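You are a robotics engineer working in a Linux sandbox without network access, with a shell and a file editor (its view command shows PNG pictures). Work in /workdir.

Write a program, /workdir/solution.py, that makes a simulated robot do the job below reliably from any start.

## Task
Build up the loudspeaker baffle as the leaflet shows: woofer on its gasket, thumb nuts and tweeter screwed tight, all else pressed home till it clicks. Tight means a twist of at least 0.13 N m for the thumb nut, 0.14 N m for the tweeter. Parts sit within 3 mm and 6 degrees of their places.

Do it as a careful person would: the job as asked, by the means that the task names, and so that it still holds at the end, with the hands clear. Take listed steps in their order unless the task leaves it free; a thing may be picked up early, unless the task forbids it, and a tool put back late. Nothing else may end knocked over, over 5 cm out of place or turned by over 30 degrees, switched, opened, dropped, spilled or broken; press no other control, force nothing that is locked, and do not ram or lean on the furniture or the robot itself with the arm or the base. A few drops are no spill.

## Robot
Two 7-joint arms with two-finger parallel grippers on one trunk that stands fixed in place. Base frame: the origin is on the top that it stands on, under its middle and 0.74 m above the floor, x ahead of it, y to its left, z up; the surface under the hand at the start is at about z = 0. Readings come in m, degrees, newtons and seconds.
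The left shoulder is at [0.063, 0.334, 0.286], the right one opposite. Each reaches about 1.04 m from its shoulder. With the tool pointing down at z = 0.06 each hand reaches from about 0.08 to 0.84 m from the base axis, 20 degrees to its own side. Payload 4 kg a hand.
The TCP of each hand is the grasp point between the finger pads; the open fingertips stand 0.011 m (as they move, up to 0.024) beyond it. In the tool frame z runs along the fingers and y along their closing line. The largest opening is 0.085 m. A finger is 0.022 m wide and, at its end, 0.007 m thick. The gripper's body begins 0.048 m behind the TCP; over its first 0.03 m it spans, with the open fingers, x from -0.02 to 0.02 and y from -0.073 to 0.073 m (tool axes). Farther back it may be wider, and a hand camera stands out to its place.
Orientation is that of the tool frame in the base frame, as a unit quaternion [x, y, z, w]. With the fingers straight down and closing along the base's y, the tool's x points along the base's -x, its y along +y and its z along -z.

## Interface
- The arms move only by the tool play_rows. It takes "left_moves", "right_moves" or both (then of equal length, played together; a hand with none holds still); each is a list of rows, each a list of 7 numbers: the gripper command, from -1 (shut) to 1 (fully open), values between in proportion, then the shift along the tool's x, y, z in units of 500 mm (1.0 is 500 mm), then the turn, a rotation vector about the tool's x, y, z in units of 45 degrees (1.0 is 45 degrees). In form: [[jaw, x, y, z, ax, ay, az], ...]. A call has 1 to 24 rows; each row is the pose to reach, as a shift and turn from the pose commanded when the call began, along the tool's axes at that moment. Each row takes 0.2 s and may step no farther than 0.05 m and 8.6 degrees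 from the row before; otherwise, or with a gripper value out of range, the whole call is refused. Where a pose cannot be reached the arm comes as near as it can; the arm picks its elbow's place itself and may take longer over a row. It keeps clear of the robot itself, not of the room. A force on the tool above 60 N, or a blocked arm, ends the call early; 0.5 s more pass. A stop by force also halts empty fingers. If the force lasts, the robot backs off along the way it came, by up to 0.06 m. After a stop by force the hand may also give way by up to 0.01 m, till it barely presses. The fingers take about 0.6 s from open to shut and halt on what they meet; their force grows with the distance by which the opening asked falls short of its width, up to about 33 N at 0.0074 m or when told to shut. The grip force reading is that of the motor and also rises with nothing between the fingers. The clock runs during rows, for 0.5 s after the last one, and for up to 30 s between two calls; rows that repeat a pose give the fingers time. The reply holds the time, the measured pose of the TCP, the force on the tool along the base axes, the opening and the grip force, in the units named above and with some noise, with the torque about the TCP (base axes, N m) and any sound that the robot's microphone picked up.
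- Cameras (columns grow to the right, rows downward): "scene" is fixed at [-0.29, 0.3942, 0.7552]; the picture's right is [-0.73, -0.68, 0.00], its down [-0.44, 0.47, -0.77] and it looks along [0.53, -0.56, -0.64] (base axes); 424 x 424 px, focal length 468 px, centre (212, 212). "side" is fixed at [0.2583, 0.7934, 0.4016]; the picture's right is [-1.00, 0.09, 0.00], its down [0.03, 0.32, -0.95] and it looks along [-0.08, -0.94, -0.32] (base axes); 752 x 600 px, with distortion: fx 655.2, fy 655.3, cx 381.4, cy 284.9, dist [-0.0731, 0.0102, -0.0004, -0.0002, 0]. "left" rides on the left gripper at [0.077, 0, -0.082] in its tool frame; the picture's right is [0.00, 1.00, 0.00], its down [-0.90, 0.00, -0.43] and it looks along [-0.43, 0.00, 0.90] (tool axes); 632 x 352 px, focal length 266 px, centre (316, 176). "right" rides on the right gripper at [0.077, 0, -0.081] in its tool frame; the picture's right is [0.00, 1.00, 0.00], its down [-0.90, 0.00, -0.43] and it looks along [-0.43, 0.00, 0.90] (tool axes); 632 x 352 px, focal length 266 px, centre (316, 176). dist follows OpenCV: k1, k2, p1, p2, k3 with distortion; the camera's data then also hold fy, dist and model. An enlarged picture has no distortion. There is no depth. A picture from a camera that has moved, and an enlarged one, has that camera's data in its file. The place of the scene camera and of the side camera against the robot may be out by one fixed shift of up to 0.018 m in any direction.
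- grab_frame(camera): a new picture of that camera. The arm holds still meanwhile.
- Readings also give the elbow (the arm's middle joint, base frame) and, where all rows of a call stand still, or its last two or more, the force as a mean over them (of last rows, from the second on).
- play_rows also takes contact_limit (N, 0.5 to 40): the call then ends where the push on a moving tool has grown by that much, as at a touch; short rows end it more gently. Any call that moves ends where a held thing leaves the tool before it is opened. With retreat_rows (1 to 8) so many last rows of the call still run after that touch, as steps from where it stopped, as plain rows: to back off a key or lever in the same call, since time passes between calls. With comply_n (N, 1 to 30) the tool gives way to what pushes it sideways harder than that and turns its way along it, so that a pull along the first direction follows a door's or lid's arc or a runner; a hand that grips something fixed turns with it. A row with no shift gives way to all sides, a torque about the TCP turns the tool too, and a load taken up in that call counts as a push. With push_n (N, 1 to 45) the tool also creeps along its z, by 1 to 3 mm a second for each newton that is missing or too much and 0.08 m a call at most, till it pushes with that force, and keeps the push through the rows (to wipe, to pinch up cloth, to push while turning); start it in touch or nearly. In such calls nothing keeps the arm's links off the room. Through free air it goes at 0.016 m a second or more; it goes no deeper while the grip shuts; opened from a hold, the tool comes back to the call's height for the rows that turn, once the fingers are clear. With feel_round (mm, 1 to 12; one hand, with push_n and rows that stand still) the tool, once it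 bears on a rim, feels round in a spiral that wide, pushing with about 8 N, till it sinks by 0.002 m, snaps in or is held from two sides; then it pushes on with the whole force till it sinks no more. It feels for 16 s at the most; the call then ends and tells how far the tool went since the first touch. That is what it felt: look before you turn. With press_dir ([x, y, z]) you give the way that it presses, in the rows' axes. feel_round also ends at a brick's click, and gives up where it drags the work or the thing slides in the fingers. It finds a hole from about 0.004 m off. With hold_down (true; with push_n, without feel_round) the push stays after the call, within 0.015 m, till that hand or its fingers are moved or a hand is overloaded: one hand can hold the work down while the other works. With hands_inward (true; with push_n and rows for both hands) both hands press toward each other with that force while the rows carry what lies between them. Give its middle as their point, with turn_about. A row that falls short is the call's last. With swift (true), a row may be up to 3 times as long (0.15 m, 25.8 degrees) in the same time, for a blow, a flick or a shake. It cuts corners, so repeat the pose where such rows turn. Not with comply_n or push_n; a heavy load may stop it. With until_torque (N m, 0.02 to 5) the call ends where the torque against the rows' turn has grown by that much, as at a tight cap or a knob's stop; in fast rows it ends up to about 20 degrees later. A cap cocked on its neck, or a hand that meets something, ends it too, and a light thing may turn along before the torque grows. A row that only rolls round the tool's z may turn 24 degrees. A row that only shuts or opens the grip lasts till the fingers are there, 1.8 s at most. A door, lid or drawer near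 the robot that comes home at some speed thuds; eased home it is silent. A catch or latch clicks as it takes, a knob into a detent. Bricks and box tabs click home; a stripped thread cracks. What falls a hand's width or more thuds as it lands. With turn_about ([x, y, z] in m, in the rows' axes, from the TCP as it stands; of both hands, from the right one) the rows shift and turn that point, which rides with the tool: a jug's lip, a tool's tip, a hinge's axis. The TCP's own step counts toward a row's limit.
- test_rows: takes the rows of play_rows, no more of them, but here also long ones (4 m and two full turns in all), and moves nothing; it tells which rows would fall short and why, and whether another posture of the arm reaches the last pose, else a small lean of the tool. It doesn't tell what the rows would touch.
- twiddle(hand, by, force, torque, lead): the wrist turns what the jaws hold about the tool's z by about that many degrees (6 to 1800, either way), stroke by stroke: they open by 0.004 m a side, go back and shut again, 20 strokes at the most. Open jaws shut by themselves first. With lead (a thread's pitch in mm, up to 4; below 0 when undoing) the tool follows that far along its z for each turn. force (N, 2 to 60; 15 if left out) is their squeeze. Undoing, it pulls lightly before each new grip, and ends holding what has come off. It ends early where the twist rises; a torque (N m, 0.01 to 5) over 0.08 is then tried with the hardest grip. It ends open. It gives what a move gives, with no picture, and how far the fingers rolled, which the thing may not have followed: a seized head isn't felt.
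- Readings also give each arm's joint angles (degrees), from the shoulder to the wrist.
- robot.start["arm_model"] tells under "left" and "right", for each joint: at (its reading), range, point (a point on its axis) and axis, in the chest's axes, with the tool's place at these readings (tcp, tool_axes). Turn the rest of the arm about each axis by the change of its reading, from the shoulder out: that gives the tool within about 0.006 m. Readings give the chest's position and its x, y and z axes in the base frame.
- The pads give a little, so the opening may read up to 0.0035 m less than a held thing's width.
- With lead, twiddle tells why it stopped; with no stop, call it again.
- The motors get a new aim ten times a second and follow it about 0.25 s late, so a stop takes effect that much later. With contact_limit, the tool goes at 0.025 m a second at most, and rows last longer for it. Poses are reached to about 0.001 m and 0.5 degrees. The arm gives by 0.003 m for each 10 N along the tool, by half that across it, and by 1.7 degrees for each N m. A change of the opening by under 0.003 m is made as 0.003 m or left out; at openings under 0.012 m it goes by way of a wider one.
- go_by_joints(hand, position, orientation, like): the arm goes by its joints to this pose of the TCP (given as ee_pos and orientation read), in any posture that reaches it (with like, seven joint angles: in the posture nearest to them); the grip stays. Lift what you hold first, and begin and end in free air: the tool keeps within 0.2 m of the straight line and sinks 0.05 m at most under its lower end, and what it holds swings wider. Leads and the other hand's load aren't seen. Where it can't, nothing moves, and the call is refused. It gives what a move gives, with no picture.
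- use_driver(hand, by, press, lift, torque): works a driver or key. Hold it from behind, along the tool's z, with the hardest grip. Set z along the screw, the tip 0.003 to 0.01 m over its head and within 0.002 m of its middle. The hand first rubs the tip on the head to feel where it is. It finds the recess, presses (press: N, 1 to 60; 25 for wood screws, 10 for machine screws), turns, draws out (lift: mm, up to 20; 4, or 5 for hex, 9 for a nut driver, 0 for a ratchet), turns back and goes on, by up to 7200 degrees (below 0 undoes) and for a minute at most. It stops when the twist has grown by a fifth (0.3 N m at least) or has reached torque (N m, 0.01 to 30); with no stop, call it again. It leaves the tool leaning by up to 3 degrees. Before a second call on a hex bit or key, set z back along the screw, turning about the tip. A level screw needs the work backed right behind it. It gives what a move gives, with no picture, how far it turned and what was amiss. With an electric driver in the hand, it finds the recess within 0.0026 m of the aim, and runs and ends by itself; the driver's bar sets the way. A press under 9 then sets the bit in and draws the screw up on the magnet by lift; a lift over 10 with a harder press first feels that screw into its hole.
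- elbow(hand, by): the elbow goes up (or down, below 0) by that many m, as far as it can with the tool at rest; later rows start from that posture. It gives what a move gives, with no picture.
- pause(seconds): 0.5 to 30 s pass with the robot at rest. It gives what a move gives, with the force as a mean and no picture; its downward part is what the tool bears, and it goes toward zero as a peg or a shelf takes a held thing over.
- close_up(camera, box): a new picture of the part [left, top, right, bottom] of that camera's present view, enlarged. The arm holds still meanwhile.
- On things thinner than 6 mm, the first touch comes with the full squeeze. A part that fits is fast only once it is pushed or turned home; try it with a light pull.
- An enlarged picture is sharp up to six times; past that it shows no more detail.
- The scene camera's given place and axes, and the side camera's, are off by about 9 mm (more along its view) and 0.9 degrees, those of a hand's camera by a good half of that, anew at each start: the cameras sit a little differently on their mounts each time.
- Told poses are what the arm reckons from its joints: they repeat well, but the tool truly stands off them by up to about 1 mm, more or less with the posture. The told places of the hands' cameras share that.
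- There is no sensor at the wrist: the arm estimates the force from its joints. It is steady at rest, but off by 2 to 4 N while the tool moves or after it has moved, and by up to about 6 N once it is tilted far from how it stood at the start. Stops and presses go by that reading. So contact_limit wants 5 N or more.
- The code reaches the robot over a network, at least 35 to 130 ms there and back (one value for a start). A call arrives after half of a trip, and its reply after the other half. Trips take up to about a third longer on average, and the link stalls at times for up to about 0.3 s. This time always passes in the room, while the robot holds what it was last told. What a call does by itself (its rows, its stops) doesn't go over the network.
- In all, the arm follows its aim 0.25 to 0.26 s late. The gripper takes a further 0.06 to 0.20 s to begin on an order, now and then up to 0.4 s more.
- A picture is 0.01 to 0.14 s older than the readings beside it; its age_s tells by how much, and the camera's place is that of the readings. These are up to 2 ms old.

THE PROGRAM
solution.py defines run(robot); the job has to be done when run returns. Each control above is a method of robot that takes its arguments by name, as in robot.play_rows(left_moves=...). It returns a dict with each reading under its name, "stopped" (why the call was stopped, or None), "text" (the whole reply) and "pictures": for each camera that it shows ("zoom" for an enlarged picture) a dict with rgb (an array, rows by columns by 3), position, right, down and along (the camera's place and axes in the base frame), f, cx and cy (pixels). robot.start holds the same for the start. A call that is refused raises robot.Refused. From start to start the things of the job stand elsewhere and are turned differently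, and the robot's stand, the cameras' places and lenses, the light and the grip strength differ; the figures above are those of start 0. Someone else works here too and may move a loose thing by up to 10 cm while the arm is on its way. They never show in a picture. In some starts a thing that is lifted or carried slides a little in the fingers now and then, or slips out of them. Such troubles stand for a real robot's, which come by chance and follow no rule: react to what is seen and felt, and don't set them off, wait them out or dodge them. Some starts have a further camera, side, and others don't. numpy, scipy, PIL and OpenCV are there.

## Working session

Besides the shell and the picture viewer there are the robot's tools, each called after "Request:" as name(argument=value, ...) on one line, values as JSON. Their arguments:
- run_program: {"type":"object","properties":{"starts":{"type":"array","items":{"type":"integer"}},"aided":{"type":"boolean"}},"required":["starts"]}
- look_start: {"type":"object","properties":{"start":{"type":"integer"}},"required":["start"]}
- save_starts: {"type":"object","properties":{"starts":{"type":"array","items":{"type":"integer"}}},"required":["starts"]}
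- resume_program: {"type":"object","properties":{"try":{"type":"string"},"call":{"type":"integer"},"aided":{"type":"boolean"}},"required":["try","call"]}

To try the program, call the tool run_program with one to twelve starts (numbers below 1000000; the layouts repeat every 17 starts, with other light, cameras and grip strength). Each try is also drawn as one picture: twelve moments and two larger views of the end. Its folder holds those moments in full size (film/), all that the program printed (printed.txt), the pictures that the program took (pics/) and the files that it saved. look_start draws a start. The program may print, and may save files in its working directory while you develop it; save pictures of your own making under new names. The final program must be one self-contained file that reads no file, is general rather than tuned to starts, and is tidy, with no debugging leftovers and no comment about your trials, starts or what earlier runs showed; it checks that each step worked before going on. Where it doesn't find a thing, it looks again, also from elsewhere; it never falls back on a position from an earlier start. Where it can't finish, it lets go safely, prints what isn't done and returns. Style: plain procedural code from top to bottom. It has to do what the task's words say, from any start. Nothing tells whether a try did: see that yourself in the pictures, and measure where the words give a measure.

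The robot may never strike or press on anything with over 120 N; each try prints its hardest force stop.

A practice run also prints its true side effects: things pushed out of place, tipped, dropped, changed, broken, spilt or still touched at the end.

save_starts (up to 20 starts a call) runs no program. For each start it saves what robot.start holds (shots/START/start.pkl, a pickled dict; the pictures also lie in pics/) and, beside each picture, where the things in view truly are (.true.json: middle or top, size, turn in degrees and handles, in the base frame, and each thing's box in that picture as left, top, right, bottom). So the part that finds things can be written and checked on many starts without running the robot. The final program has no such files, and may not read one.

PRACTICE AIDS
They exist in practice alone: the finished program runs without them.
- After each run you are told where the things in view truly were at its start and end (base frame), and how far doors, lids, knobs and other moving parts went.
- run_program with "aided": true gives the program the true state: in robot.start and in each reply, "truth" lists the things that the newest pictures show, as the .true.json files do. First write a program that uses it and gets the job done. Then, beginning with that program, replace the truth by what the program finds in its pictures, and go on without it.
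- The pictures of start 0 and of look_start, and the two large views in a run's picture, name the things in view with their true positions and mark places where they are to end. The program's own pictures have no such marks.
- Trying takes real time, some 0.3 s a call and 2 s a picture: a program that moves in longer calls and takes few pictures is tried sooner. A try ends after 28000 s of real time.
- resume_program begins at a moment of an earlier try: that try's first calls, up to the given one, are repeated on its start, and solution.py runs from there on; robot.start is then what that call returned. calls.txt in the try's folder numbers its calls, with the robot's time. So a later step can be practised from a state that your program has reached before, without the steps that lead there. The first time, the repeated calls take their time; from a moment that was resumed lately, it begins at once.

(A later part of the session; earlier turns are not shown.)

```bash
cd /workdir && cat src/95_debug.py src/96_drop.py src/99_test.py tools/build.py tools/lg.py
```

```text
# ================= development only
import pickle, time, base64, zlib, traceback
DBG = dict(calls=0, n=0, log=None, views=[])
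def note(*a):
    if DBG["log"] is None: DBG["log"] = open("log.txt", "w")
    print(*a, file=DBG["log"], flush=True)
_command = command
def command(job, control, **k):
    DBG["calls"] += 1
    try: r = _command(job, control, **k)
    except job["robot"].Refused as e:
        note(DBG["calls"], control, "REFUSED", str(e)[:300]); raise
    if "truth" in r: DBG["truth"] = r["truth"]
    hand = k.get("hand") or k.get("camera") or ("left" if "left_moves" in k else "right")
    opts = {a: (np.round(b, 2).tolist() if a == "press_dir" else b) for a, b in k.items() if not a.endswith("_moves") and a not in ("hand", "camera", "position", "orientation", "like")}
    extra = [l for l in r["text"].split("\n") if not l.startswith(("left_", "right_", "time_s", "chest", "left joints", "right joints", "truth"))]
    s = ""
    if "time_s" in r and hand + "_ee_pos" in r:
        s = "t=%.1f p=%s F=%s w=%.1f" % (r["time_s"], (np.array(r[hand + "_ee_pos"]) * 1000).round(1).tolist(), r[hand + "_force"], r[hand + "_gripper_width"] * 1000)
        if len(k.get(hand + "_moves", [])) > 8 or control != "play_rows": s += " j=%s" % np.round(r[hand + "_joint angles"]).astype(int).tolist()
    note(DBG["calls"], control.replace("play_rows", "rows"), hand[0], len(k.get(hand + "_moves", [])) or "", opts or "", s, " | ".join(extra)[:600] if control not in ("close_up", "grab_frame") else "")
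    return r
_picture = picture
def picture(job, hand, frame=None):
    v = _picture(job, hand, frame); v["call"] = DBG["calls"]; v["drawn"] = v["rgb"].astype(np.uint8)[..., ::-1].copy()
    DBG["views"].append(dict({k: x for k, x in v.items() if k not in ("rgb", "fields", "drawn")}, hand=hand, tool=tool_pose(job, hand), things=[dict(t, host=t["host"] and t["host"]["name"]) for t in job["things"]], truth=DBG.get("truth")))
    return v
_refine = refine
def refine(view, shape, T, frame, freedom, screens=(), *a):
    out, share = _refine(view, shape, T, frame, freedom, screens, *a)
    name = next((n for n, k in KINDS.items() if k["solids"] is shape["solids"]), None)
    if name and "drawn" in view and not DBG.get("quiet"):
        d = difference(frame, out @ inverse(T) @ frame)
        note("   fit", name, "%.2f" % share, "moved", (d[:3] * 1000).round(1).tolist(), np.degrees(d[3:]).round(1).tolist(), "at", (out[:3, 3] * 1000).round(1).tolist())
        p, _ = visible_edges(view, shape, out, screens)
        for u in project(view, apply(out, p)): cv2.circle(view["drawn"], tuple(np.rint(u * 8).astype(int).tolist()), 6, (0, 255, 0) if share > 0.4 else (0, 0, 255), -1, cv2.LINE_AA, 3)
        cv2.imwrite("v%04d.jpg" % view["call"], view["drawn"])
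    return out, share
def checkpoint(job, k):
    state = {a: b for a, b in job.items() if a not in ("robot", "reading")}
    DBG.setdefault("states", {})[k] = (DBG["calls"], pickle.dumps(state))
    pickle.dump((DBG["states"], DBG["views"]), open("state.pkl", "wb"))

_require = require
def require(condition, what):
    if not condition: note("TROUBLE", what)
    _require(condition, what)
_take = take
def take(job, thing, plan):
    tl = lambda T: round(np.degrees(np.arccos(np.clip(-T[2, 2], -1, 1)))) * (1 if T[2, 0] > 0 else -1)
    note("PLAN", thing["name"], plan["hand"][0], "final" if plan["final"] else "detour", round(plan["cost"], 1), tl(plan["start"] @ plan["grip"]), tl(plan["end"] @ plan["grip"]), (plan["start"][:3, 3] * 1000).round().tolist())
    return _take(job, thing, plan)
_lower = lower
def lower(job, hand, goal, kind):
    r = _lower(job, hand, goal, kind); note("LOWER %.1f" % (r * 1000)); return r
_push = push_down
def push_down(job, hand, goal, force, **o):
    r = _push(job, hand, goal, force, **o); d = (tool_pose(job, hand)[:3, 3] - goal[:3, 3]) / MM; note("PUSH %d: %.1f (%.1f %.1f)" % (force, r * 1000, d[0], d[1])); return r
_touch = touch_top
def touch_top(*a):
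    r = _touch(*a); note("TOP %.1f" % (r * 1000)); return r
_watch = watch
def watch(job, place):
    r = _watch(job, place); h = other(job["load"]["hand"]); e = (tool_pose(job, h) @ MOUNT)[:3, 3] - place[:3, 3]
    note("WATCH", r, round(heading(e)), round(np.degrees(np.arcsin(unit(e)[2]))), round(np.linalg.norm(e) * 1000)); return r
_see = see_in_place
def see_in_place(*a):
    r = _see(*a); note("SEAT", None if r is None else (r * 1000).round(1).tolist()); return r
_look_for = look_for
def look_for(job, hand, name, view, fallen):
    r = _look_for(job, hand, name, view, fallen)
    if r:
        t = named(job, name)[-1]; note("FOUND", name, (middle_of(KINDS[name], t["pose"]) * 1000).round().tolist(), t["pose"][2, :3].round(2).tolist(), "slant %.0f" % np.degrees(np.arccos(min(t["ground"][2, 2], 1))))
    if fallen:
        note("TRUE", "; ".join("%s %s t%s" % (x["name"][-6:], (np.array(x["centre"]) * 1000).round().astype(int).tolist(), x.get("tilt")) for x in DBG.get("truth") or [] if name.split()[0] in x["name"] and ("gasket" in x["name"]) == (name == "gasket")))
    return r
RNG = None; DROPPED = set()
_travel = travel
def travel(job, hand, goal, load=None):
    global RNG
    if RNG is None: RNG = np.random.default_rng(int(np.asarray(job["robot"].start["pictures"]["scene"]["rgb"]).sum()) % 100000)
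    if not load or DBG.get("step") in DROPPED or DBG.get("step") not in DROPS: return _travel(job, hand, goal, load)
    DROPPED.add(DBG["step"])
    tools = way_to(job, hand, job["aim"][hand], goal, load, opening(job, hand), whole_hand(job, other(hand)))
    require(tools and reachable(job, hand, tools), "no way leads there")
    k = int(RNG.integers(0, max(len(tools) - 2, 1)))
    first = max(k - 16, 0)
    if first: play(job, hand, tools[:first])
    some = tools[first:k + 3]; rows = rows_from(job, hand, some)
    for r in rows[hand + "_moves"][k - first:]: r[0] = min(2 * (load["width"] + 8 * MM) / WIDEST - 1, 1)
    command(job, "play_rows", **rows); job["aim"][hand] = tool_pose(job, hand)
    job["jaw"][hand] = rows[hand + "_moves"][-1][0]; play(job, hand, [job["aim"][hand]] * 2)
    note("DROP", load["thing"]["name"], k, len(tools), (tools[k][:3, 3] * 1000).round().tolist())
    require(False, "dropped")
_checkpoint = checkpoint
def checkpoint(job, k): DBG["step"] = k; _checkpoint(job, k)
_screw = screw_tight
def screw_tight(job, thing, host, place):
    if DBG["step"] in (2,): _screw(job, thing, host, place)
def true_yaw(job, hand):
    t = command(job, "grab_frame", camera=hand).get("truth", []); p = tool_pose(job, hand)[:2, 3]
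    DBG["views"].append(dict(call=DBG["calls"]))
    return [x["yaw"] for x in t if "nut" in x["name"] and np.linalg.norm(np.array(x["centre"][:2]) - p) < 0.01], [x["yaw"] for x in t if "baffle" in x["name"]]
_nip = nip_up
def nip_up(job, hand, degrees):
    a = true_yaw(job, hand); _nip(job, hand, degrees); note("NIP", a, true_yaw(job, hand))
DROPS = set(range(15))
def run(robot):
    job = new_job(robot)
    first = 0
    if RESUME:
        first, DBG["calls"], state = pickle.loads(base64.b64decode(RESUME)); job.update(pickle.loads(state))
        for h in SHOULDERS:
            if h not in job["lens"]: w = picture(job, h); job["lens"][h] = dict(f=w["f"], centre=w["centre"], size=np.array(w["rgb"].shape[1::-1]))
    else:
        get_ready(job)
        if missing(job): print("missing", missing(job))
    for k, step in enumerate(STEPS):
        if k < first or (ONLY and k not in ONLY): continue
        checkpoint(job, k); note("=== STEP", k, step[0])
        try: trouble = do_step(job, *step)
        except Exception: note(traceback.format_exc()); print("crash", k); break
        if trouble:
            note("FAILED", trouble); print("failed", k, trouble)
            if STOP: break
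            try: recover(job)
            except (RuntimeError, robot.Refused): break
    checkpoint(job, 99)
def run(robot):
    job = new_job(robot)
    first = 0
    if RESUME:
        first, DBG["calls"], state = pickle.loads(base64.b64decode(RESUME)); job.update(pickle.loads(state))
        for h in SHOULDERS:
            if h not in job["lens"]: w = picture(job, h); job["lens"][h] = dict(f=w["f"], centre=w["centre"], size=np.array(w["rgb"].shape[1::-1]))
    else:
        get_ready(job)
        if missing(job): print("missing", missing(job))
    for k, step in enumerate(STEPS):
        if k < first or (ONLY and k not in ONLY): continue
        checkpoint(job, k); note("=== STEP", k, step[0])
        try: trouble = do_step(job, *step)
        except Exception: note(traceback.format_exc()); print("crash", k); break
        if trouble:
            note("FAILED", trouble); print("failed", k, trouble)
            if STOP: break
            try: recover(job)
            except (RuntimeError, robot.Refused): break
    checkpoint(job, 99)
import sys,base64,pickle,glob,argparse
ap=argparse.ArgumentParser();ap.add_argument('--layout',type=int);ap.add_argument('--resume',nargs=2);ap.add_argument('--only',default='');ap.add_argument('--stop',action='store_true');ap.add_argument('--final',action='store_true');ap.add_argument('--test',default='99_test')
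a=ap.parse_args()
core=''.join(open(f).read() for f in sorted(glob.glob('/workdir/src/*.py')) if f.split('/')[-1]<'95')
if a.final: out=core.rstrip()+'\n'
else:
    lay='None';res='None'
    if a.layout is not None:
        exec(core);exec(open('/workdir/tools/truthjob.py').read());lay=repr(base64.b64encode(pickle.dumps(layout(a.layout))))
    if a.resume:
        st=pickle.load(open(f'/workdir/runs/{a.resume[0]}/state.pkl','rb'))[0][int(a.resume[1])]
        res=repr(base64.b64encode(pickle.dumps((int(a.resume[1]),*st))));print('resume at call',st[0])
    out=core+open('/workdir/src/95_debug.py').read()+f'\nLAYOUT={lay}\nRESUME={res}\nONLY=[{a.only}]\nSTOP={a.stop}\n'+open(f'/workdir/src/{a.test}.py').read()
open('/workdir/solution.py','w').write(out);compile(out,'s','exec')
import sys,re,glob
run=sys.argv[1];steps=[int(x) for x in sys.argv[2].split(',')] if len(sys.argv)>2 and sys.argv[2]!='all' else None;thr=float(sys.argv[3]) if len(sys.argv)>3 else 0.0
cur=-1;out=[]
for l in open(glob.glob(f'/workdir/runs/{run}*/log.txt')[0]):
    l=re.sub(r'( \| )?stops so far: \d+, the hardest at \d+ N( \| )?','',l).rstrip()
    if l.endswith(tuple('0123456789]')) and re.match(r'\d+ ',l): l+=' '
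    if l.startswith('=== STEP'): cur=int(l.split()[2]);out.append('\n'+l[4:]+':') if steps is None or cur in steps else 0;continue
    if (steps is not None and cur not in steps) or (steps is None and cur<0): continue
    m=re.match(r'\s+fit (.*?) (\d\.\d\d) moved',l)
    if m:
        if float(m[2])<thr: out.append('fit %s %s;'%(m[1][:6],m[2]))
        continue
    if l.startswith('LEFT'): out.append('→'+re.sub(r'\s+',' ',l[l.index('['):]).replace('[ ','[')+';');continue
    if re.match(r'\d+ (close_up|grab_frame)',l) or 'every row is in reach' in l: continue
    m=re.match(r"(\d+) (\w+) (\w) (\d*) (\{.*\})? ?t=[\d.]+ p=(\[.*?\]) F=(\[.*?\]) w=([\d.]+)( j=\[.*?\])? ?(.*)",l)
    if m:
        tail=m[10];o=m[5] or ''
        if not tail and (not o or o=="{'contact_limit': 7}") and m[2]=='rows': continue
        tail=re.sub(r'stopped in row .* hand\): the force on the tool changed by as much as was asked.*got','CONTACT',tail)
        tail=tail.replace('the left tool ','').replace('the right tool ','').replace('went since the first touch','went').replace('; the commanded pose is now the measured','').replace('the twist at the wrist rose to the torque asked for','TIGHT')
        tail=re.sub(r'stopped in row \d+ \(\w+ hand\): ','',tail)
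        o=re.sub(r"'press_dir': \[.*?\]|[{}']|by.*lead",'',o).replace('contact_limit: ','cl').replace('push_n: ','P').replace('feel_round: ','feel').replace(', ','')
        if m[2]=='twiddle': out.append('tw'+re.sub(r'fingers rolled: |\.0 | strokes: |stopped: ','',tail)+';');continue
        if m[2]=='rows' and tail in ('','CONTACT'): continue
        tail=tail.replace('heard: ','')
        out.append('%s%s %s%s %s;'%(m[1],m[3],'' if m[2]=='rows' else m[2],o,tail[:200]))
    else: out.append(l[:260]+';')
print(' '.join(out))
```

Request:
run_program(starts=[0,1,2,3,4,5,6,7,8,9,10,11], aided=true)

```text
start 0: the program ran to its end; ended at 1537 s after 1096 calls; force stops 1, the hardest at 62 N; side effects: none; picture: runs/022_start0/film.png
truly, at the start (base frame, m): loudspeaker baffle middle [0.389, -0.099, 0.018], turned -92.0 degrees; woofer gasket middle [0.276, 0.164, 0.01], turned 106.0 degrees; woofer middle [0.464, 0.182, 0.026], turned -84.0 degrees; thumb nut middle [0.098, 0.074, 0.007], turned -100.0 degrees; thumb nut middle [0.235, 0.023, 0.007], turned -71.0 degrees; thumb nut middle [0.076, 0.018, 0.007], turned 120.0 degrees; thumb nut middle [0.248, -0.22, 0.007], turned -125.0 degrees; tweeter middle [0.352, -0.319, 0.018], turned 106.0 degrees; port tube middle [0.627, -0.408, 0.017], turned -38.0 degrees; port tube middle [0.467, -0.329, 0.017], turned -117.0 degrees; crossover board middle [0.125, -0.101, 0.013], turned 178.0 degrees; large coil middle [0.183, -0.363, 0.01], turned -122.0 degrees; small coil middle [0.155, -0.238, 0.01], turned 109.0 degrees; bass capacitor middle [0.243, -0.167, 0.007], turned 90.0 degrees; treble capacitor middle [0.238, -0.113, 0.005], turned 32.0 degrees; ceramic resistor middle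 [0.259, -0.323, 0.005], turned -180.0 degrees
truly, at the end (base frame, m): loudspeaker baffle middle [0.39, -0.1, 0.018], turned -93.0 degrees; woofer gasket middle [0.394, -0.019, 0.02], turned 89.0 degrees; woofer middle [0.399, 0.001, 0.055], turned -97.0 degrees; thumb nut middle [0.098, 0.074, 0.007], turned -100.0 degrees; thumb nut middle [0.348, 0.029, 0.036], turned -10.0 degrees; thumb nut middle [0.076, 0.018, 0.007], turned 120.0 degrees; thumb nut middle [0.253, -0.223, 0.007], turned -127.0 degrees; tweeter middle [0.388, -0.13, 0.028], turned 125.0 degrees; port tube middle [0.627, -0.408, 0.017], turned -38.0 degrees; port tube middle [0.467, -0.329, 0.017], turned -117.0 degrees; crossover board middle [0.384, -0.218, 0.031], turned -93.0 degrees; large coil middle [0.183, -0.363, 0.01], turned -122.0 degrees; small coil middle [0.155, -0.238, 0.01], turned 109.0 degrees; bass capacitor middle [0.243, -0.167, 0.007], turned 91.0 degrees; treble capacitor middle [0.238, -0.113, 0.005], turned 32.0 degrees; ceramic resistor middle [0.259, -0.323, 0.005], turned -180.0 degrees
failed 1 no woofer is to be seen
failed 2 its place is not seen

start 1: the program ran to its end; ended at 750 s after 390 calls; force stops 0; side effects: none; picture: runs/022_start1/film.png
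truly, at the start (base frame, m): loudspeaker baffle middle [0.372, -0.09, 0.018], turned -90.0 degrees; woofer gasket middle [0.297, 0.165, 0.01], turned 90.0 degrees; woofer middle [0.465, 0.18, 0.026], turned -95.0 degrees; thumb nut middle [0.245, -0.142, 0.007], turned 168.0 degrees; thumb nut middle [0.22, 0.045, 0.007], turned 111.0 degrees; thumb nut middle [0.247, -0.067, 0.007], turned 124.0 degrees; thumb nut middle [0.171, 0.009, 0.007], turned -95.0 degrees; tweeter middle [0.491, -0.366, 0.018], turned -179.0 degrees; port tube middle [0.64, -0.371, 0.017], turned -13.0 degrees; port tube middle [0.506, -0.198, 0.04], turned -76.0 degrees; crossover board middle [0.307, -0.3, 0.013], turned -93.0 degrees; large coil middle [0.503, -0.042, 0.01], turned -158.0 degrees; small coil middle [0.179, -0.439, 0.01], turned 71.0 degrees; bass capacitor middle [0.454, -0.298, 0.007], turned 136.0 degrees; treble capacitor middle [0.149, -0.09, 0.005], turned 84.0 degrees; ceramic resistor middle [0.153, -0.273, 0.005], turned 20.0 degrees
truly, at the end (base frame, m): loudspeaker baffle middle [0.376, -0.091, 0.018], turned -91.0 degrees; woofer gasket middle [0.378, -0.012, 0.02], turned 73.0 degrees; woofer middle [0.378, -0.011, 0.047], turned -91.0 degrees; thumb nut middle [0.245, -0.142, 0.007], turned 168.0 degrees; thumb nut middle [0.236, 0.042, 0.007], turned 127.0 degrees; thumb nut middle [0.332, 0.037, 0.031], turned 94.0 degrees; thumb nut middle [0.171, 0.009, 0.007], turned -95.0 degrees; tweeter middle [0.376, -0.121, 0.028], turned -140.0 degrees; port tube middle [0.64, -0.371, 0.017], turned -13.0 degrees; port tube middle [0.506, -0.198, 0.04], turned -76.0 degrees; crossover board middle [0.374, -0.209, 0.031], turned -91.0 degrees; large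 coil middle [0.503, -0.042, 0.01], turned -158.0 degrees; small coil middle [0.179, -0.439, 0.01], turned 71.0 degrees; bass capacitor middle [0.454, -0.298, 0.007], turned 136.0 degrees; treble capacitor middle [0.149, -0.09, 0.005], turned 84.0 degrees; ceramic resistor middle [0.153, -0.273, 0.005], turned 20.0 degrees

start 2: the program ran to its end; ended at 1699 s after 1229 calls; force stops 0; side effects: none; picture: runs/022_start2/film.png
truly, at the start (base frame, m): loudspeaker baffle middle [0.372, -0.29, 0.018], turned -90.0 degrees; woofer gasket middle [0.297, -0.035, 0.01], turned 90.0 degrees; woofer middle [0.462, -0.02, 0.026], turned -90.0 degrees; thumb nut middle [0.107, -0.211, 0.007], turned -10.0 degrees; thumb nut middle [0.246, -0.429, 0.007], turned 97.0 degrees; thumb nut middle [0.177, -0.341, 0.007], turned 135.0 degrees; thumb nut middle [0.216, -0.178, 0.007], turned -1.0 degrees; tweeter middle [0.482, -0.588, 0.018], turned -90.0 degrees; port tube middle [0.496, -0.48, 0.017], turned -97.0 degrees; port tube middle [0.577, -0.569, 0.017], turned -40.0 degrees; crossover board middle [0.321, -0.516, 0.013], turned -88.0 degrees; large coil middle [0.084, -0.558, 0.01], turned 140.0 degrees; small coil middle [0.195, -0.403, 0.01], turned -1.0 degrees; bass capacitor middle [0.108, -0.46, 0.007], turned -40.0 degrees; treble capacitor middle [0.181, -0.472, 0.005], turned -23.0 degrees; ceramic resistor middle [0.425, -0.621, 0.005], turned -101.0 degrees
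truly, at the end (base frame, m): loudspeaker baffle middle [0.373, -0.287, 0.018], turned -91.0 degrees; woofer gasket middle [0.375, -0.209, 0.02], turned 78.0 degrees; woofer middle [0.385, -0.191, 0.057], turned -84.0 degrees; thumb nut middle [0.327, -0.16, 0.031], turned 143.0 degrees; thumb nut middle [0.246, -0.429, 0.007], turned 97.0 degrees; thumb nut middle [0.177, -0.341, 0.007], turned 135.0 degrees; thumb nut middle [0.288, -0.095, 0.008], turned -46.0 degrees; tweeter middle [0.412, -0.487, 0.018], turned -96.0 degrees; port tube middle [0.535, -0.486, 0.017], turned -9.0 degrees; port tube middle [0.577, -0.569, 0.017], turned -40.0 degrees; crossover board middle [0.372, -0.405, 0.031], turned -91.0 degrees; large coil middle [0.084, -0.558, 0.01], turned 140.0 degrees; small coil middle [0.195, -0.403, 0.01], turned -1.0 degrees; bass capacitor middle [0.108, -0.46, 0.007], turned -40.0 degrees; treble capacitor middle [0.181, -0.472, 0.005], turned -23.0 degrees; ceramic resistor middle [0.425, -0.621, 0.005], turned -101.0 degrees
failed 1 no woofer is to be seen
failed 2 the fingers did not get the part
failed 6 no tweeter is to be seen

start 3: the program ran to its end; ended at 643 s after 338 calls; force stops 0; side effects: none; picture: runs/022_start3/film.png
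truly, at the start (base frame, m): loudspeaker baffle middle [0.322, -0.04, 0.018], turned -90.0 degrees; woofer gasket middle [0.219, 0.213, 0.01], turned 103.0 degrees; woofer middle [0.413, 0.207, 0.026], turned -93.0 degrees; thumb nut middle [0.452, 0.082, 0.007], turned -70.0 degrees; thumb nut middle [0.177, -0.076, 0.007], turned -52.0 degrees; thumb nut middle [0.096, -0.018, 0.007], turned -19.0 degrees; thumb nut middle [0.148, 0.036, 0.007], turned -158.0 degrees; tweeter middle [0.544, -0.317, 0.018], turned 80.0 degrees; port tube middle [0.452, -0.22, 0.017], turned 155.0 degrees; port tube middle [0.411, -0.276, 0.017], turned 171.0 degrees; crossover board middle [0.242, -0.255, 0.013], turned 89.0 degrees; large coil middle [0.419, -0.36, 0.01], turned -159.0 degrees; small coil middle [0.112, -0.126, 0.01], turned -105.0 degrees; bass capacitor middle [0.449, -0.067, 0.007], turned -171.0 degrees; treble capacitor middle [0.455, -0.137, 0.005], turned -62.0 degrees; ceramic resistor middle [0.101, -0.224, 0.005], turned -78.0 degrees
truly, at the end (base frame, m): loudspeaker baffle middle [0.322, -0.042, 0.018], turned -90.0 degrees; woofer gasket middle [0.323, 0.038, 0.02], turned 90.0 degrees; woofer middle [0.322, 0.039, 0.047], turned -90.0 degrees; thumb nut middle [0.275, 0.086, 0.031], turned -95.0 degrees; thumb nut middle [0.177, -0.076, 0.007], turned -52.0 degrees; thumb nut middle [0.096, -0.018, 0.007], turned -19.0 degrees; thumb nut middle [0.191, 0.059, 0.007], turned -148.0 degrees; tweeter middle [0.322, -0.072, 0.028], turned 114.0 degrees; port tube middle [0.452, -0.22, 0.017], turned 155.0 degrees; port tube middle [0.411, -0.276, 0.017], turned 171.0 degrees; crossover board middle [0.323, -0.16, 0.031], turned -90.0 degrees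; large coil middle [0.419, -0.36, 0.01], turned -159.0 degrees; small coil middle [0.112, -0.126, 0.01], turned -105.0 degrees; bass capacitor middle [0.449, -0.067, 0.007], turned -171.0 degrees; treble capacitor middle [0.455, -0.137, 0.005], turned -62.0 degrees; ceramic resistor middle [0.101, -0.224, 0.005], turned -78.0 degrees

start 4: the program ran to its end; ended at 1528 s after 1081 calls; force stops 0; side effects: none; picture: runs/022_start4/film.png
truly, at the start (base frame, m): loudspeaker baffle middle [0.431, -0.303, 0.018], turned -92.0 degrees; woofer gasket middle [0.241, -0.034, 0.01], turned 101.0 degrees; woofer middle [0.469, -0.008, 0.026], turned -88.0 degrees; thumb nut middle [0.137, -0.288, 0.007], turned -11.0 degrees; thumb nut middle [0.308, -0.292, 0.007], turned 52.0 degrees; thumb nut middle [0.296, -0.207, 0.007], turned 66.0 degrees; thumb nut middle [0.24, -0.269, 0.007], turned -96.0 degrees; tweeter middle [0.474, -0.524, 0.018], turned -127.0 degrees; port tube middle [0.606, -0.57, 0.017], turned 142.0 degrees; port tube middle [0.236, -0.373, 0.017], turned -31.0 degrees; crossover board middle [0.31, -0.508, 0.013], turned -90.0 degrees; large coil middle [0.131, -0.435, 0.01], turned 161.0 degrees; small coil middle [0.192, -0.476, 0.01], turned 156.0 degrees; bass capacitor middle [0.482, -0.632, 0.007], turned 90.0 degrees; treble capacitor middle [0.114, -0.526, 0.005], turned -6.0 degrees; ceramic resistor middle [0.318, -0.654, 0.005], turned -14.0 degrees
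truly, at the end (base frame, m): loudspeaker baffle middle [0.434, -0.299, 0.018], turned -98.0 degrees; woofer gasket middle [0.445, -0.22, 0.02], turned 82.0 degrees; woofer middle [0.445, -0.22, 0.047], turned -97.0 degrees; thumb nut middle [0.137, -0.288, 0.007], turned -11.0 degrees; thumb nut middle [0.247, -0.307, 0.007], turned 8.0 degrees; thumb nut middle [0.294, -0.211, 0.007], turned 37.0 degrees; thumb nut middle [0.404, -0.166, 0.036], turned -60.0 degrees; tweeter middle [0.43, -0.329, 0.028], turned -112.0 degrees; port tube middle [0.606, -0.57, 0.017], turned 142.0 degrees; port tube middle [0.236, -0.373, 0.017], turned -31.0 degrees; crossover board middle [0.346, -0.487, 0.013], turned -94.0 degrees; large coil middle [0.131, -0.435, 0.01], turned 161.0 degrees; small coil middle [0.192, -0.476, 0.01], turned 156.0 degrees; bass capacitor middle [0.482, -0.632, 0.007], turned 90.0 degrees; treble capacitor middle [0.114, -0.526, 0.005], turned -6.0 degrees; ceramic resistor middle [0.318, -0.654, 0.005], turned -14.0 degrees
failed 1 no woofer is to be seen
failed 2 the hand fell short
failed 7 no way to take the board

start 5: the program ran to its end; ended at 835 s after 424 calls; force stops 1, the hardest at 61 N; side effects: none; picture: runs/022_start5/film.png
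truly, at the start (base frame, m): loudspeaker baffle middle [0.372, -0.29, 0.018], turned -90.0 degrees; woofer gasket middle [0.189, -0.053, 0.01], turned 101.0 degrees; woofer middle [0.465, -0.024, 0.026], turned -89.0 degrees; thumb nut middle [0.51, -0.215, 0.007], turned 179.0 degrees; thumb nut middle [0.234, -0.253, 0.007], turned -96.0 degrees; thumb nut middle [0.202, -0.36, 0.007], turned 63.0 degrees; thumb nut middle [0.231, -0.415, 0.007], turned -161.0 degrees; tweeter middle [0.46, -0.613, 0.018], turned 116.0 degrees; port tube middle [0.103, -0.474, 0.017], turned -16.0 degrees; port tube middle [0.506, -0.341, 0.016], turned -44.0 degrees; crossover board middle [0.342, -0.501, 0.013], turned -86.0 degrees; large coil middle [0.148, -0.388, 0.01], turned -54.0 degrees; small coil middle [0.179, -0.235, 0.01], turned 79.0 degrees; bass capacitor middle [0.602, -0.58, 0.007], turned 91.0 degrees; treble capacitor middle [0.476, -0.515, 0.005], turned -61.0 degrees; ceramic resistor middle [0.371, -0.632, 0.005], turned -18.0 degrees
truly, at the end (base frame, m): loudspeaker baffle middle [0.369, -0.295, 0.018], turned -89.0 degrees; woofer gasket middle [0.368, -0.215, 0.02], turned 66.0 degrees; woofer middle [0.367, -0.215, 0.047], turned -89.0 degrees; thumb nut middle [0.51, -0.215, 0.021], turned -172.0 degrees; thumb nut middle [0.51, -0.215, 0.007], turned -82.0 degrees; thumb nut middle [0.202, -0.36, 0.007], turned 63.0 degrees; thumb nut middle [0.32, -0.168, 0.031], turned 173.0 degrees; tweeter middle [0.369, -0.325, 0.028], turned 140.0 degrees; port tube middle [0.103, -0.474, 0.017], turned -16.0 degrees; port tube middle [0.506, -0.341, 0.016], turned -44.0 degrees; crossover board middle [0.37, -0.413, 0.031], turned -89.0 degrees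; large coil middle [0.148, -0.388, 0.01], turned -54.0 degrees; small coil middle [0.179, -0.235, 0.01], turned 79.0 degrees; bass capacitor middle [0.602, -0.58, 0.007], turned 91.0 degrees; treble capacitor middle [0.476, -0.515, 0.005], turned -61.0 degrees; ceramic resistor middle [0.371, -0.632, 0.005], turned -18.0 degrees

start 6: the program ran to its end; ended at 689 s after 360 calls; force stops 0; side effects: none; picture: runs/022_start6/film.png
truly, at the start (base frame, m): loudspeaker baffle middle [0.372, -0.09, 0.018], turned -90.0 degrees; woofer gasket middle [0.297, 0.165, 0.01], turned 90.0 degrees; woofer middle [0.466, 0.179, 0.026], turned -90.0 degrees; thumb nut middle [0.148, 0.112, 0.007], turned -86.0 degrees; thumb nut middle [0.151, -0.177, 0.007], turned -51.0 degrees; thumb nut middle [0.501, 0.05, 0.007], turned 137.0 degrees; thumb nut middle [0.231, -0.24, 0.007], turned -10.0 degrees; tweeter middle [0.656, -0.371, 0.018], turned -162.0 degrees; port tube middle [0.518, -0.352, 0.04], turned -85.0 degrees; port tube middle [0.438, -0.308, 0.017], turned -91.0 degrees; crossover board middle [0.275, -0.307, 0.013], turned -83.0 degrees; large coil middle [0.155, -0.401, 0.01], turned -76.0 degrees; small coil middle [0.501, -0.178, 0.01], turned -97.0 degrees; bass capacitor middle [0.485, -0.418, 0.007], turned 111.0 degrees; treble capacitor middle [0.22, -0.056, 0.005], turned 11.0 degrees; ceramic resistor middle [0.326, -0.454, 0.005], turned 77.0 degrees
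truly, at the end (base frame, m): loudspeaker baffle middle [0.373, -0.089, 0.018], turned -90.0 degrees; woofer gasket middle [0.374, -0.009, 0.02], turned 75.0 degrees; woofer middle [0.373, -0.008, 0.047], turned -90.0 degrees; thumb nut middle [0.148, 0.112, 0.007], turned -86.0 degrees; thumb nut middle [0.327, 0.039, 0.031], turned -54.0 degrees; thumb nut middle [0.502, 0.027, 0.008], turned -89.0 degrees; thumb nut middle [0.231, -0.24, 0.007], turned -10.0 degrees; tweeter middle [0.373, -0.119, 0.028], turned -120.0 degrees; port tube middle [0.518, -0.352, 0.04], turned -85.0 degrees; port tube middle [0.438, -0.308, 0.017], turned -91.0 degrees; crossover board middle [0.314, -0.28, 0.013], turned -90.0 degrees; large coil middle [0.155, -0.401, 0.01], turned -76.0 degrees; small coil middle [0.501, -0.178, 0.01], turned -97.0 degrees; bass capacitor middle [0.485, -0.418, 0.007], turned 111.0 degrees; treble capacitor middle [0.22, -0.056, 0.005], turned 11.0 degrees; ceramic resistor middle [0.326, -0.454, 0.005], turned 77.0 degrees
failed 7 no way to take the board

start 7: the program ran to its end; ended at 1921 s after 1165 calls; force stops 0; side effects: none; picture: runs/022_start7/film.png
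truly, at the start (base frame, m): loudspeaker baffle middle [0.372, -0.09, 0.018], turned -90.0 degrees; woofer gasket middle [0.29, 0.165, 0.01], turned 91.0 degrees; woofer middle [0.462, 0.184, 0.026], turned -86.0 degrees; thumb nut middle [0.233, 0.021, 0.007], turned -132.0 degrees; thumb nut middle [0.136, -0.142, 0.007], turned 33.0 degrees; thumb nut middle [0.125, -0.055, 0.007], turned 57.0 degrees; thumb nut middle [0.212, -0.433, 0.007], turned -11.0 degrees; tweeter middle [0.579, -0.373, 0.018], turned -123.0 degrees; port tube middle [0.467, -0.308, 0.017], turned 122.0 degrees; port tube middle [0.206, -0.094, 0.017], turned 104.0 degrees; crossover board middle [0.322, -0.299, 0.013], turned -90.0 degrees; large coil middle [0.118, 0.021, 0.01], turned 178.0 degrees; small coil middle [0.118, -0.256, 0.01], turned -154.0 degrees; bass capacitor middle [0.509, -0.197, 0.007], turned 89.0 degrees; treble capacitor middle [0.337, -0.46, 0.005], turned 35.0 degrees; ceramic resistor middle [0.199, -0.229, 0.005], turned -57.0 degrees
truly, at the end (base frame, m): loudspeaker baffle middle [0.372, -0.086, 0.018], turned -90.0 degrees; woofer gasket middle [0.376, -0.007, 0.02], turned 74.0 degrees; woofer middle [0.385, -0.005, 0.057], turned -90.0 degrees; thumb nut middle [0.326, 0.042, 0.03], turned 75.0 degrees; thumb nut middle [0.136, -0.142, 0.007], turned 33.0 degrees; thumb nut middle [0.125, -0.055, 0.007], turned 57.0 degrees; thumb nut middle [0.212, -0.433, 0.007], turned -11.0 degrees; tweeter middle [0.372, -0.116, 0.028], turned -98.0 degrees; port tube middle [0.467, -0.308, 0.017], turned 122.0 degrees; port tube middle [0.206, -0.094, 0.017], turned 104.0 degrees; crossover board middle [0.371, -0.204, 0.031], turned -90.0 degrees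; large coil middle [0.118, 0.021, 0.01], turned 178.0 degrees; small coil middle [0.118, -0.256, 0.01], turned -154.0 degrees; bass capacitor middle [0.509, -0.197, 0.007], turned 89.0 degrees; treble capacitor middle [0.337, -0.46, 0.005], turned 35.0 degrees; ceramic resistor middle [0.199, -0.229, 0.005], turned -57.0 degrees
failed 1 no woofer is to be seen

start 8: the program ran to its end; ended at 631 s after 311 calls; force stops 0; side effects: none; picture: runs/022_start8/film.png
truly, at the start (base frame, m): loudspeaker baffle middle [0.372, -0.19, 0.018], turned -90.0 degrees; woofer gasket middle [0.297, 0.065, 0.01], turned 90.0 degrees; woofer middle [0.464, 0.074, 0.026], turned -93.0 degrees; thumb nut middle [0.122, -0.273, 0.007], turned 12.0 degrees; thumb nut middle [0.497, -0.082, 0.007], turned -118.0 degrees; thumb nut middle [0.141, -0.089, 0.007], turned -163.0 degrees; thumb nut middle [0.226, -0.059, 0.007], turned -19.0 degrees; tweeter middle [0.468, -0.466, 0.018], turned -81.0 degrees; port tube middle [0.494, -0.368, 0.017], turned -97.0 degrees; port tube middle [0.582, -0.487, 0.017], turned 159.0 degrees; crossover board middle [0.288, -0.416, 0.013], turned -90.0 degrees; large coil middle [0.222, -0.273, 0.01], turned 120.0 degrees; small coil middle [0.121, -0.206, 0.01], turned -5.0 degrees; bass capacitor middle [0.239, -0.345, 0.007], turned 121.0 degrees; treble capacitor middle [0.098, -0.441, 0.005], turned 105.0 degrees; ceramic resistor middle [0.505, -0.278, 0.005], turned -73.0 degrees
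truly, at the end (base frame, m): loudspeaker baffle middle [0.371, -0.191, 0.018], turned -89.0 degrees; woofer gasket middle [0.37, -0.111, 0.02], turned 90.0 degrees; woofer middle [0.37, -0.111, 0.047], turned -89.0 degrees; thumb nut middle [0.122, -0.273, 0.007], turned 12.0 degrees; thumb nut middle [0.31, -0.015, 0.007], turned -73.0 degrees; thumb nut middle [0.141, -0.089, 0.007], turned -163.0 degrees; thumb nut middle [0.322, -0.064, 0.031], turned -60.0 degrees; tweeter middle [0.371, -0.221, 0.028], turned -41.0 degrees; port tube middle [0.494, -0.368, 0.017], turned -97.0 degrees; port tube middle [0.582, -0.487, 0.017], turned 159.0 degrees; crossover board middle [0.332, -0.382, 0.022], turned -89.0 degrees; large coil middle [0.222, -0.273, 0.01], turned 120.0 degrees; small coil middle [0.121, -0.206, 0.01], turned -5.0 degrees; bass capacitor middle [0.239, -0.345, 0.007], turned 121.0 degrees; treble capacitor middle [0.098, -0.441, 0.005], turned 105.0 degrees; ceramic resistor middle [0.505, -0.278, 0.005], turned -73.0 degrees
failed 7 no way to take the board

start 9: the program ran to its end; ended at 1486 s after 940 calls; force stops 0; side effects: none; picture: runs/022_start9/film.png
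truly, at the start (base frame, m): loudspeaker baffle middle [0.377, -0.094, 0.018], turned -90.0 degrees; woofer gasket middle [0.297, 0.165, 0.01], turned 90.0 degrees; woofer middle [0.469, 0.148, 0.026], turned -90.0 degrees; thumb nut middle [0.152, -0.008, 0.007], turned -56.0 degrees; thumb nut middle [0.249, -0.002, 0.007], turned -133.0 degrees; thumb nut middle [0.172, 0.045, 0.007], turned 144.0 degrees; thumb nut middle [0.51, -0.004, 0.007], turned 15.0 degrees; tweeter middle [0.482, -0.388, 0.018], turned -90.0 degrees; port tube middle [0.596, -0.36, 0.017], turned 62.0 degrees; port tube middle [0.179, -0.082, 0.017], turned 149.0 degrees; crossover board middle [0.43, -0.316, 0.013], turned -91.0 degrees; large coil middle [0.089, -0.207, 0.01], turned 85.0 degrees; small coil middle [0.214, -0.243, 0.01], turned -175.0 degrees; bass capacitor middle [0.168, -0.161, 0.007], turned 24.0 degrees; treble capacitor middle [0.394, -0.443, 0.005], turned -55.0 degrees; ceramic resistor middle [0.469, -0.435, 0.005], turned 19.0 degrees
truly, at the end (base frame, m): loudspeaker baffle middle [0.376, -0.095, 0.018], turned -91.0 degrees; woofer gasket middle [0.377, -0.016, 0.02], turned 73.0 degrees; woofer middle [0.377, -0.016, 0.047], turned -91.0 degrees; thumb nut middle [0.152, -0.008, 0.007], turned -56.0 degrees; thumb nut middle [0.25, -0.001, 0.007], turned -131.0 degrees; thumb nut middle [0.172, 0.045, 0.007], turned 144.0 degrees; thumb nut middle [0.331, 0.033, 0.031], turned -15.0 degrees; tweeter middle [0.475, -0.428, 0.018], turned 148.0 degrees; port tube middle [0.596, -0.36, 0.017], turned 62.0 degrees; port tube middle [0.179, -0.082, 0.017], turned 149.0 degrees; crossover board middle [0.374, -0.213, 0.031], turned -91.0 degrees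; large coil middle [0.089, -0.207, 0.01], turned 85.0 degrees; small coil middle [0.214, -0.243, 0.01], turned -175.0 degrees; bass capacitor middle [0.168, -0.161, 0.007], turned 24.0 degrees; treble capacitor middle [0.394, -0.443, 0.005], turned -55.0 degrees; ceramic resistor middle [0.457, -0.464, 0.005], turned -20.0 degrees
failed 6 no tweeter is to be seen

start 10: the program ran to its end; ended at 1277 s after 799 calls; force stops 0; side effects: none; picture: runs/022_start10/film.png
truly, at the start (base frame, m): loudspeaker baffle middle [0.372, -0.09, 0.018], turned -90.0 degrees; woofer gasket middle [0.297, 0.165, 0.01], turned 90.0 degrees; woofer middle [0.457, 0.165, 0.026], turned -90.0 degrees; thumb nut middle [0.126, 0.109, 0.007], turned -126.0 degrees; thumb nut middle [0.13, -0.191, 0.007], turned -82.0 degrees; thumb nut middle [0.179, 0.016, 0.007], turned -177.0 degrees; thumb nut middle [0.49, -0.165, 0.007], turned -10.0 degrees; tweeter middle [0.471, -0.418, 0.018], turned -100.0 degrees; port tube middle [0.559, -0.352, 0.017], turned 146.0 degrees; port tube middle [0.468, -0.311, 0.017], turned 135.0 degrees; crossover board middle [0.319, -0.318, 0.013], turned -89.0 degrees; large coil middle [0.203, -0.039, 0.01], turned -123.0 degrees; small coil middle [0.112, -0.099, 0.01], turned -62.0 degrees; bass capacitor middle [0.201, -0.211, 0.007], turned 18.0 degrees; treble capacitor middle [0.492, -0.238, 0.005], turned 96.0 degrees; ceramic resistor middle [0.643, -0.39, 0.005], turned -65.0 degrees
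truly, at the end (base frame, m): loudspeaker baffle middle [0.372, -0.09, 0.018], turned -90.0 degrees; woofer gasket middle [0.373, -0.01, 0.02], turned 77.0 degrees; woofer middle [0.371, -0.01, 0.047], turned -90.0 degrees; thumb nut middle [0.324, 0.037, 0.031], turned 166.0 degrees; thumb nut middle [0.13, -0.191, 0.007], turned -82.0 degrees; thumb nut middle [0.223, 0.093, 0.008], turned -86.0 degrees; thumb nut middle [0.49, -0.165, 0.007], turned -10.0 degrees; tweeter middle [0.479, -0.34, 0.025], turned 34.0 degrees; port tube middle [0.559, -0.352, 0.017], turned 146.0 degrees; port tube middle [0.439, -0.357, 0.016], turned 52.0 degrees; crossover board middle [0.36, -0.271, 0.023], turned -90.0 degrees; large coil middle [0.203, -0.039, 0.01], turned -123.0 degrees; small coil middle [0.112, -0.099, 0.01], turned -62.0 degrees; bass capacitor middle [0.201, -0.211, 0.007], turned 18.0 degrees; treble capacitor middle [0.492, -0.238, 0.005], turned 96.0 degrees; ceramic resistor middle [0.643, -0.39, 0.005], turned -65.0 degrees
failed 6 no tweeter is to be seen
failed 7 no way to take the board

start 11: the program ran to its end; ended at 711 s after 413 calls; force stops 0; side effects: none; picture: runs/022_start11/film.png
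truly, at the start (base frame, m): loudspeaker baffle middle [0.372, -0.09, 0.018], turned -90.0 degrees; woofer gasket middle [0.201, 0.165, 0.01], turned 94.0 degrees; woofer middle [0.466, 0.174, 0.026], turned -91.0 degrees; thumb nut middle [0.25, -0.047, 0.007], turned -129.0 degrees; thumb nut middle [0.213, -0.109, 0.007], turned -78.0 degrees; thumb nut middle [0.159, -0.114, 0.007], turned 87.0 degrees; thumb nut middle [0.495, 0.059, 0.007], turned -6.0 degrees; tweeter middle [0.568, -0.402, 0.018], turned 156.0 degrees; port tube middle [0.509, -0.292, 0.017], turned -90.0 degrees; port tube middle [0.448, -0.286, 0.04], turned -78.0 degrees; crossover board middle [0.227, -0.239, 0.013], turned -176.0 degrees; large coil middle [0.107, -0.066, 0.01], turned 59.0 degrees; small coil middle [0.13, -0.276, 0.01], turned -86.0 degrees; bass capacitor middle [0.165, -0.388, 0.007], turned 39.0 degrees; treble capacitor middle [0.457, -0.406, 0.005], turned -71.0 degrees; ceramic resistor middle [0.342, -0.294, 0.005], turned 158.0 degrees
truly, at the end (base frame, m): loudspeaker baffle middle [0.377, -0.09, 0.018], turned -91.0 degrees; woofer gasket middle [0.36, 0.009, 0.019], turned 67.0 degrees; woofer middle [0.378, -0.011, 0.047], turned -91.0 degrees; thumb nut middle [0.25, -0.047, 0.007], turned -129.0 degrees; thumb nut middle [0.213, -0.109, 0.007], turned -78.0 degrees; thumb nut middle [0.332, 0.038, 0.031], turned -33.0 degrees; thumb nut middle [0.495, 0.059, 0.007], turned 12.0 degrees; tweeter middle [0.376, -0.12, 0.028], turned -135.0 degrees; port tube middle [0.489, -0.28, 0.016], turned 156.0 degrees; port tube middle [0.448, -0.286, 0.04], turned -78.0 degrees; crossover board middle [0.374, -0.208, 0.031], turned -91.0 degrees; large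 coil middle [0.107, -0.066, 0.01], turned 59.0 degrees; small coil middle [0.13, -0.276, 0.01], turned -86.0 degrees; bass capacitor middle [0.165, -0.388, 0.007], turned 39.0 degrees; treble capacitor middle [0.457, -0.406, 0.005], turned -71.0 degrees; ceramic resistor middle [0.342, -0.294, 0.005], turned 158.0 degrees
failed 0 the fingers did not get the part
```

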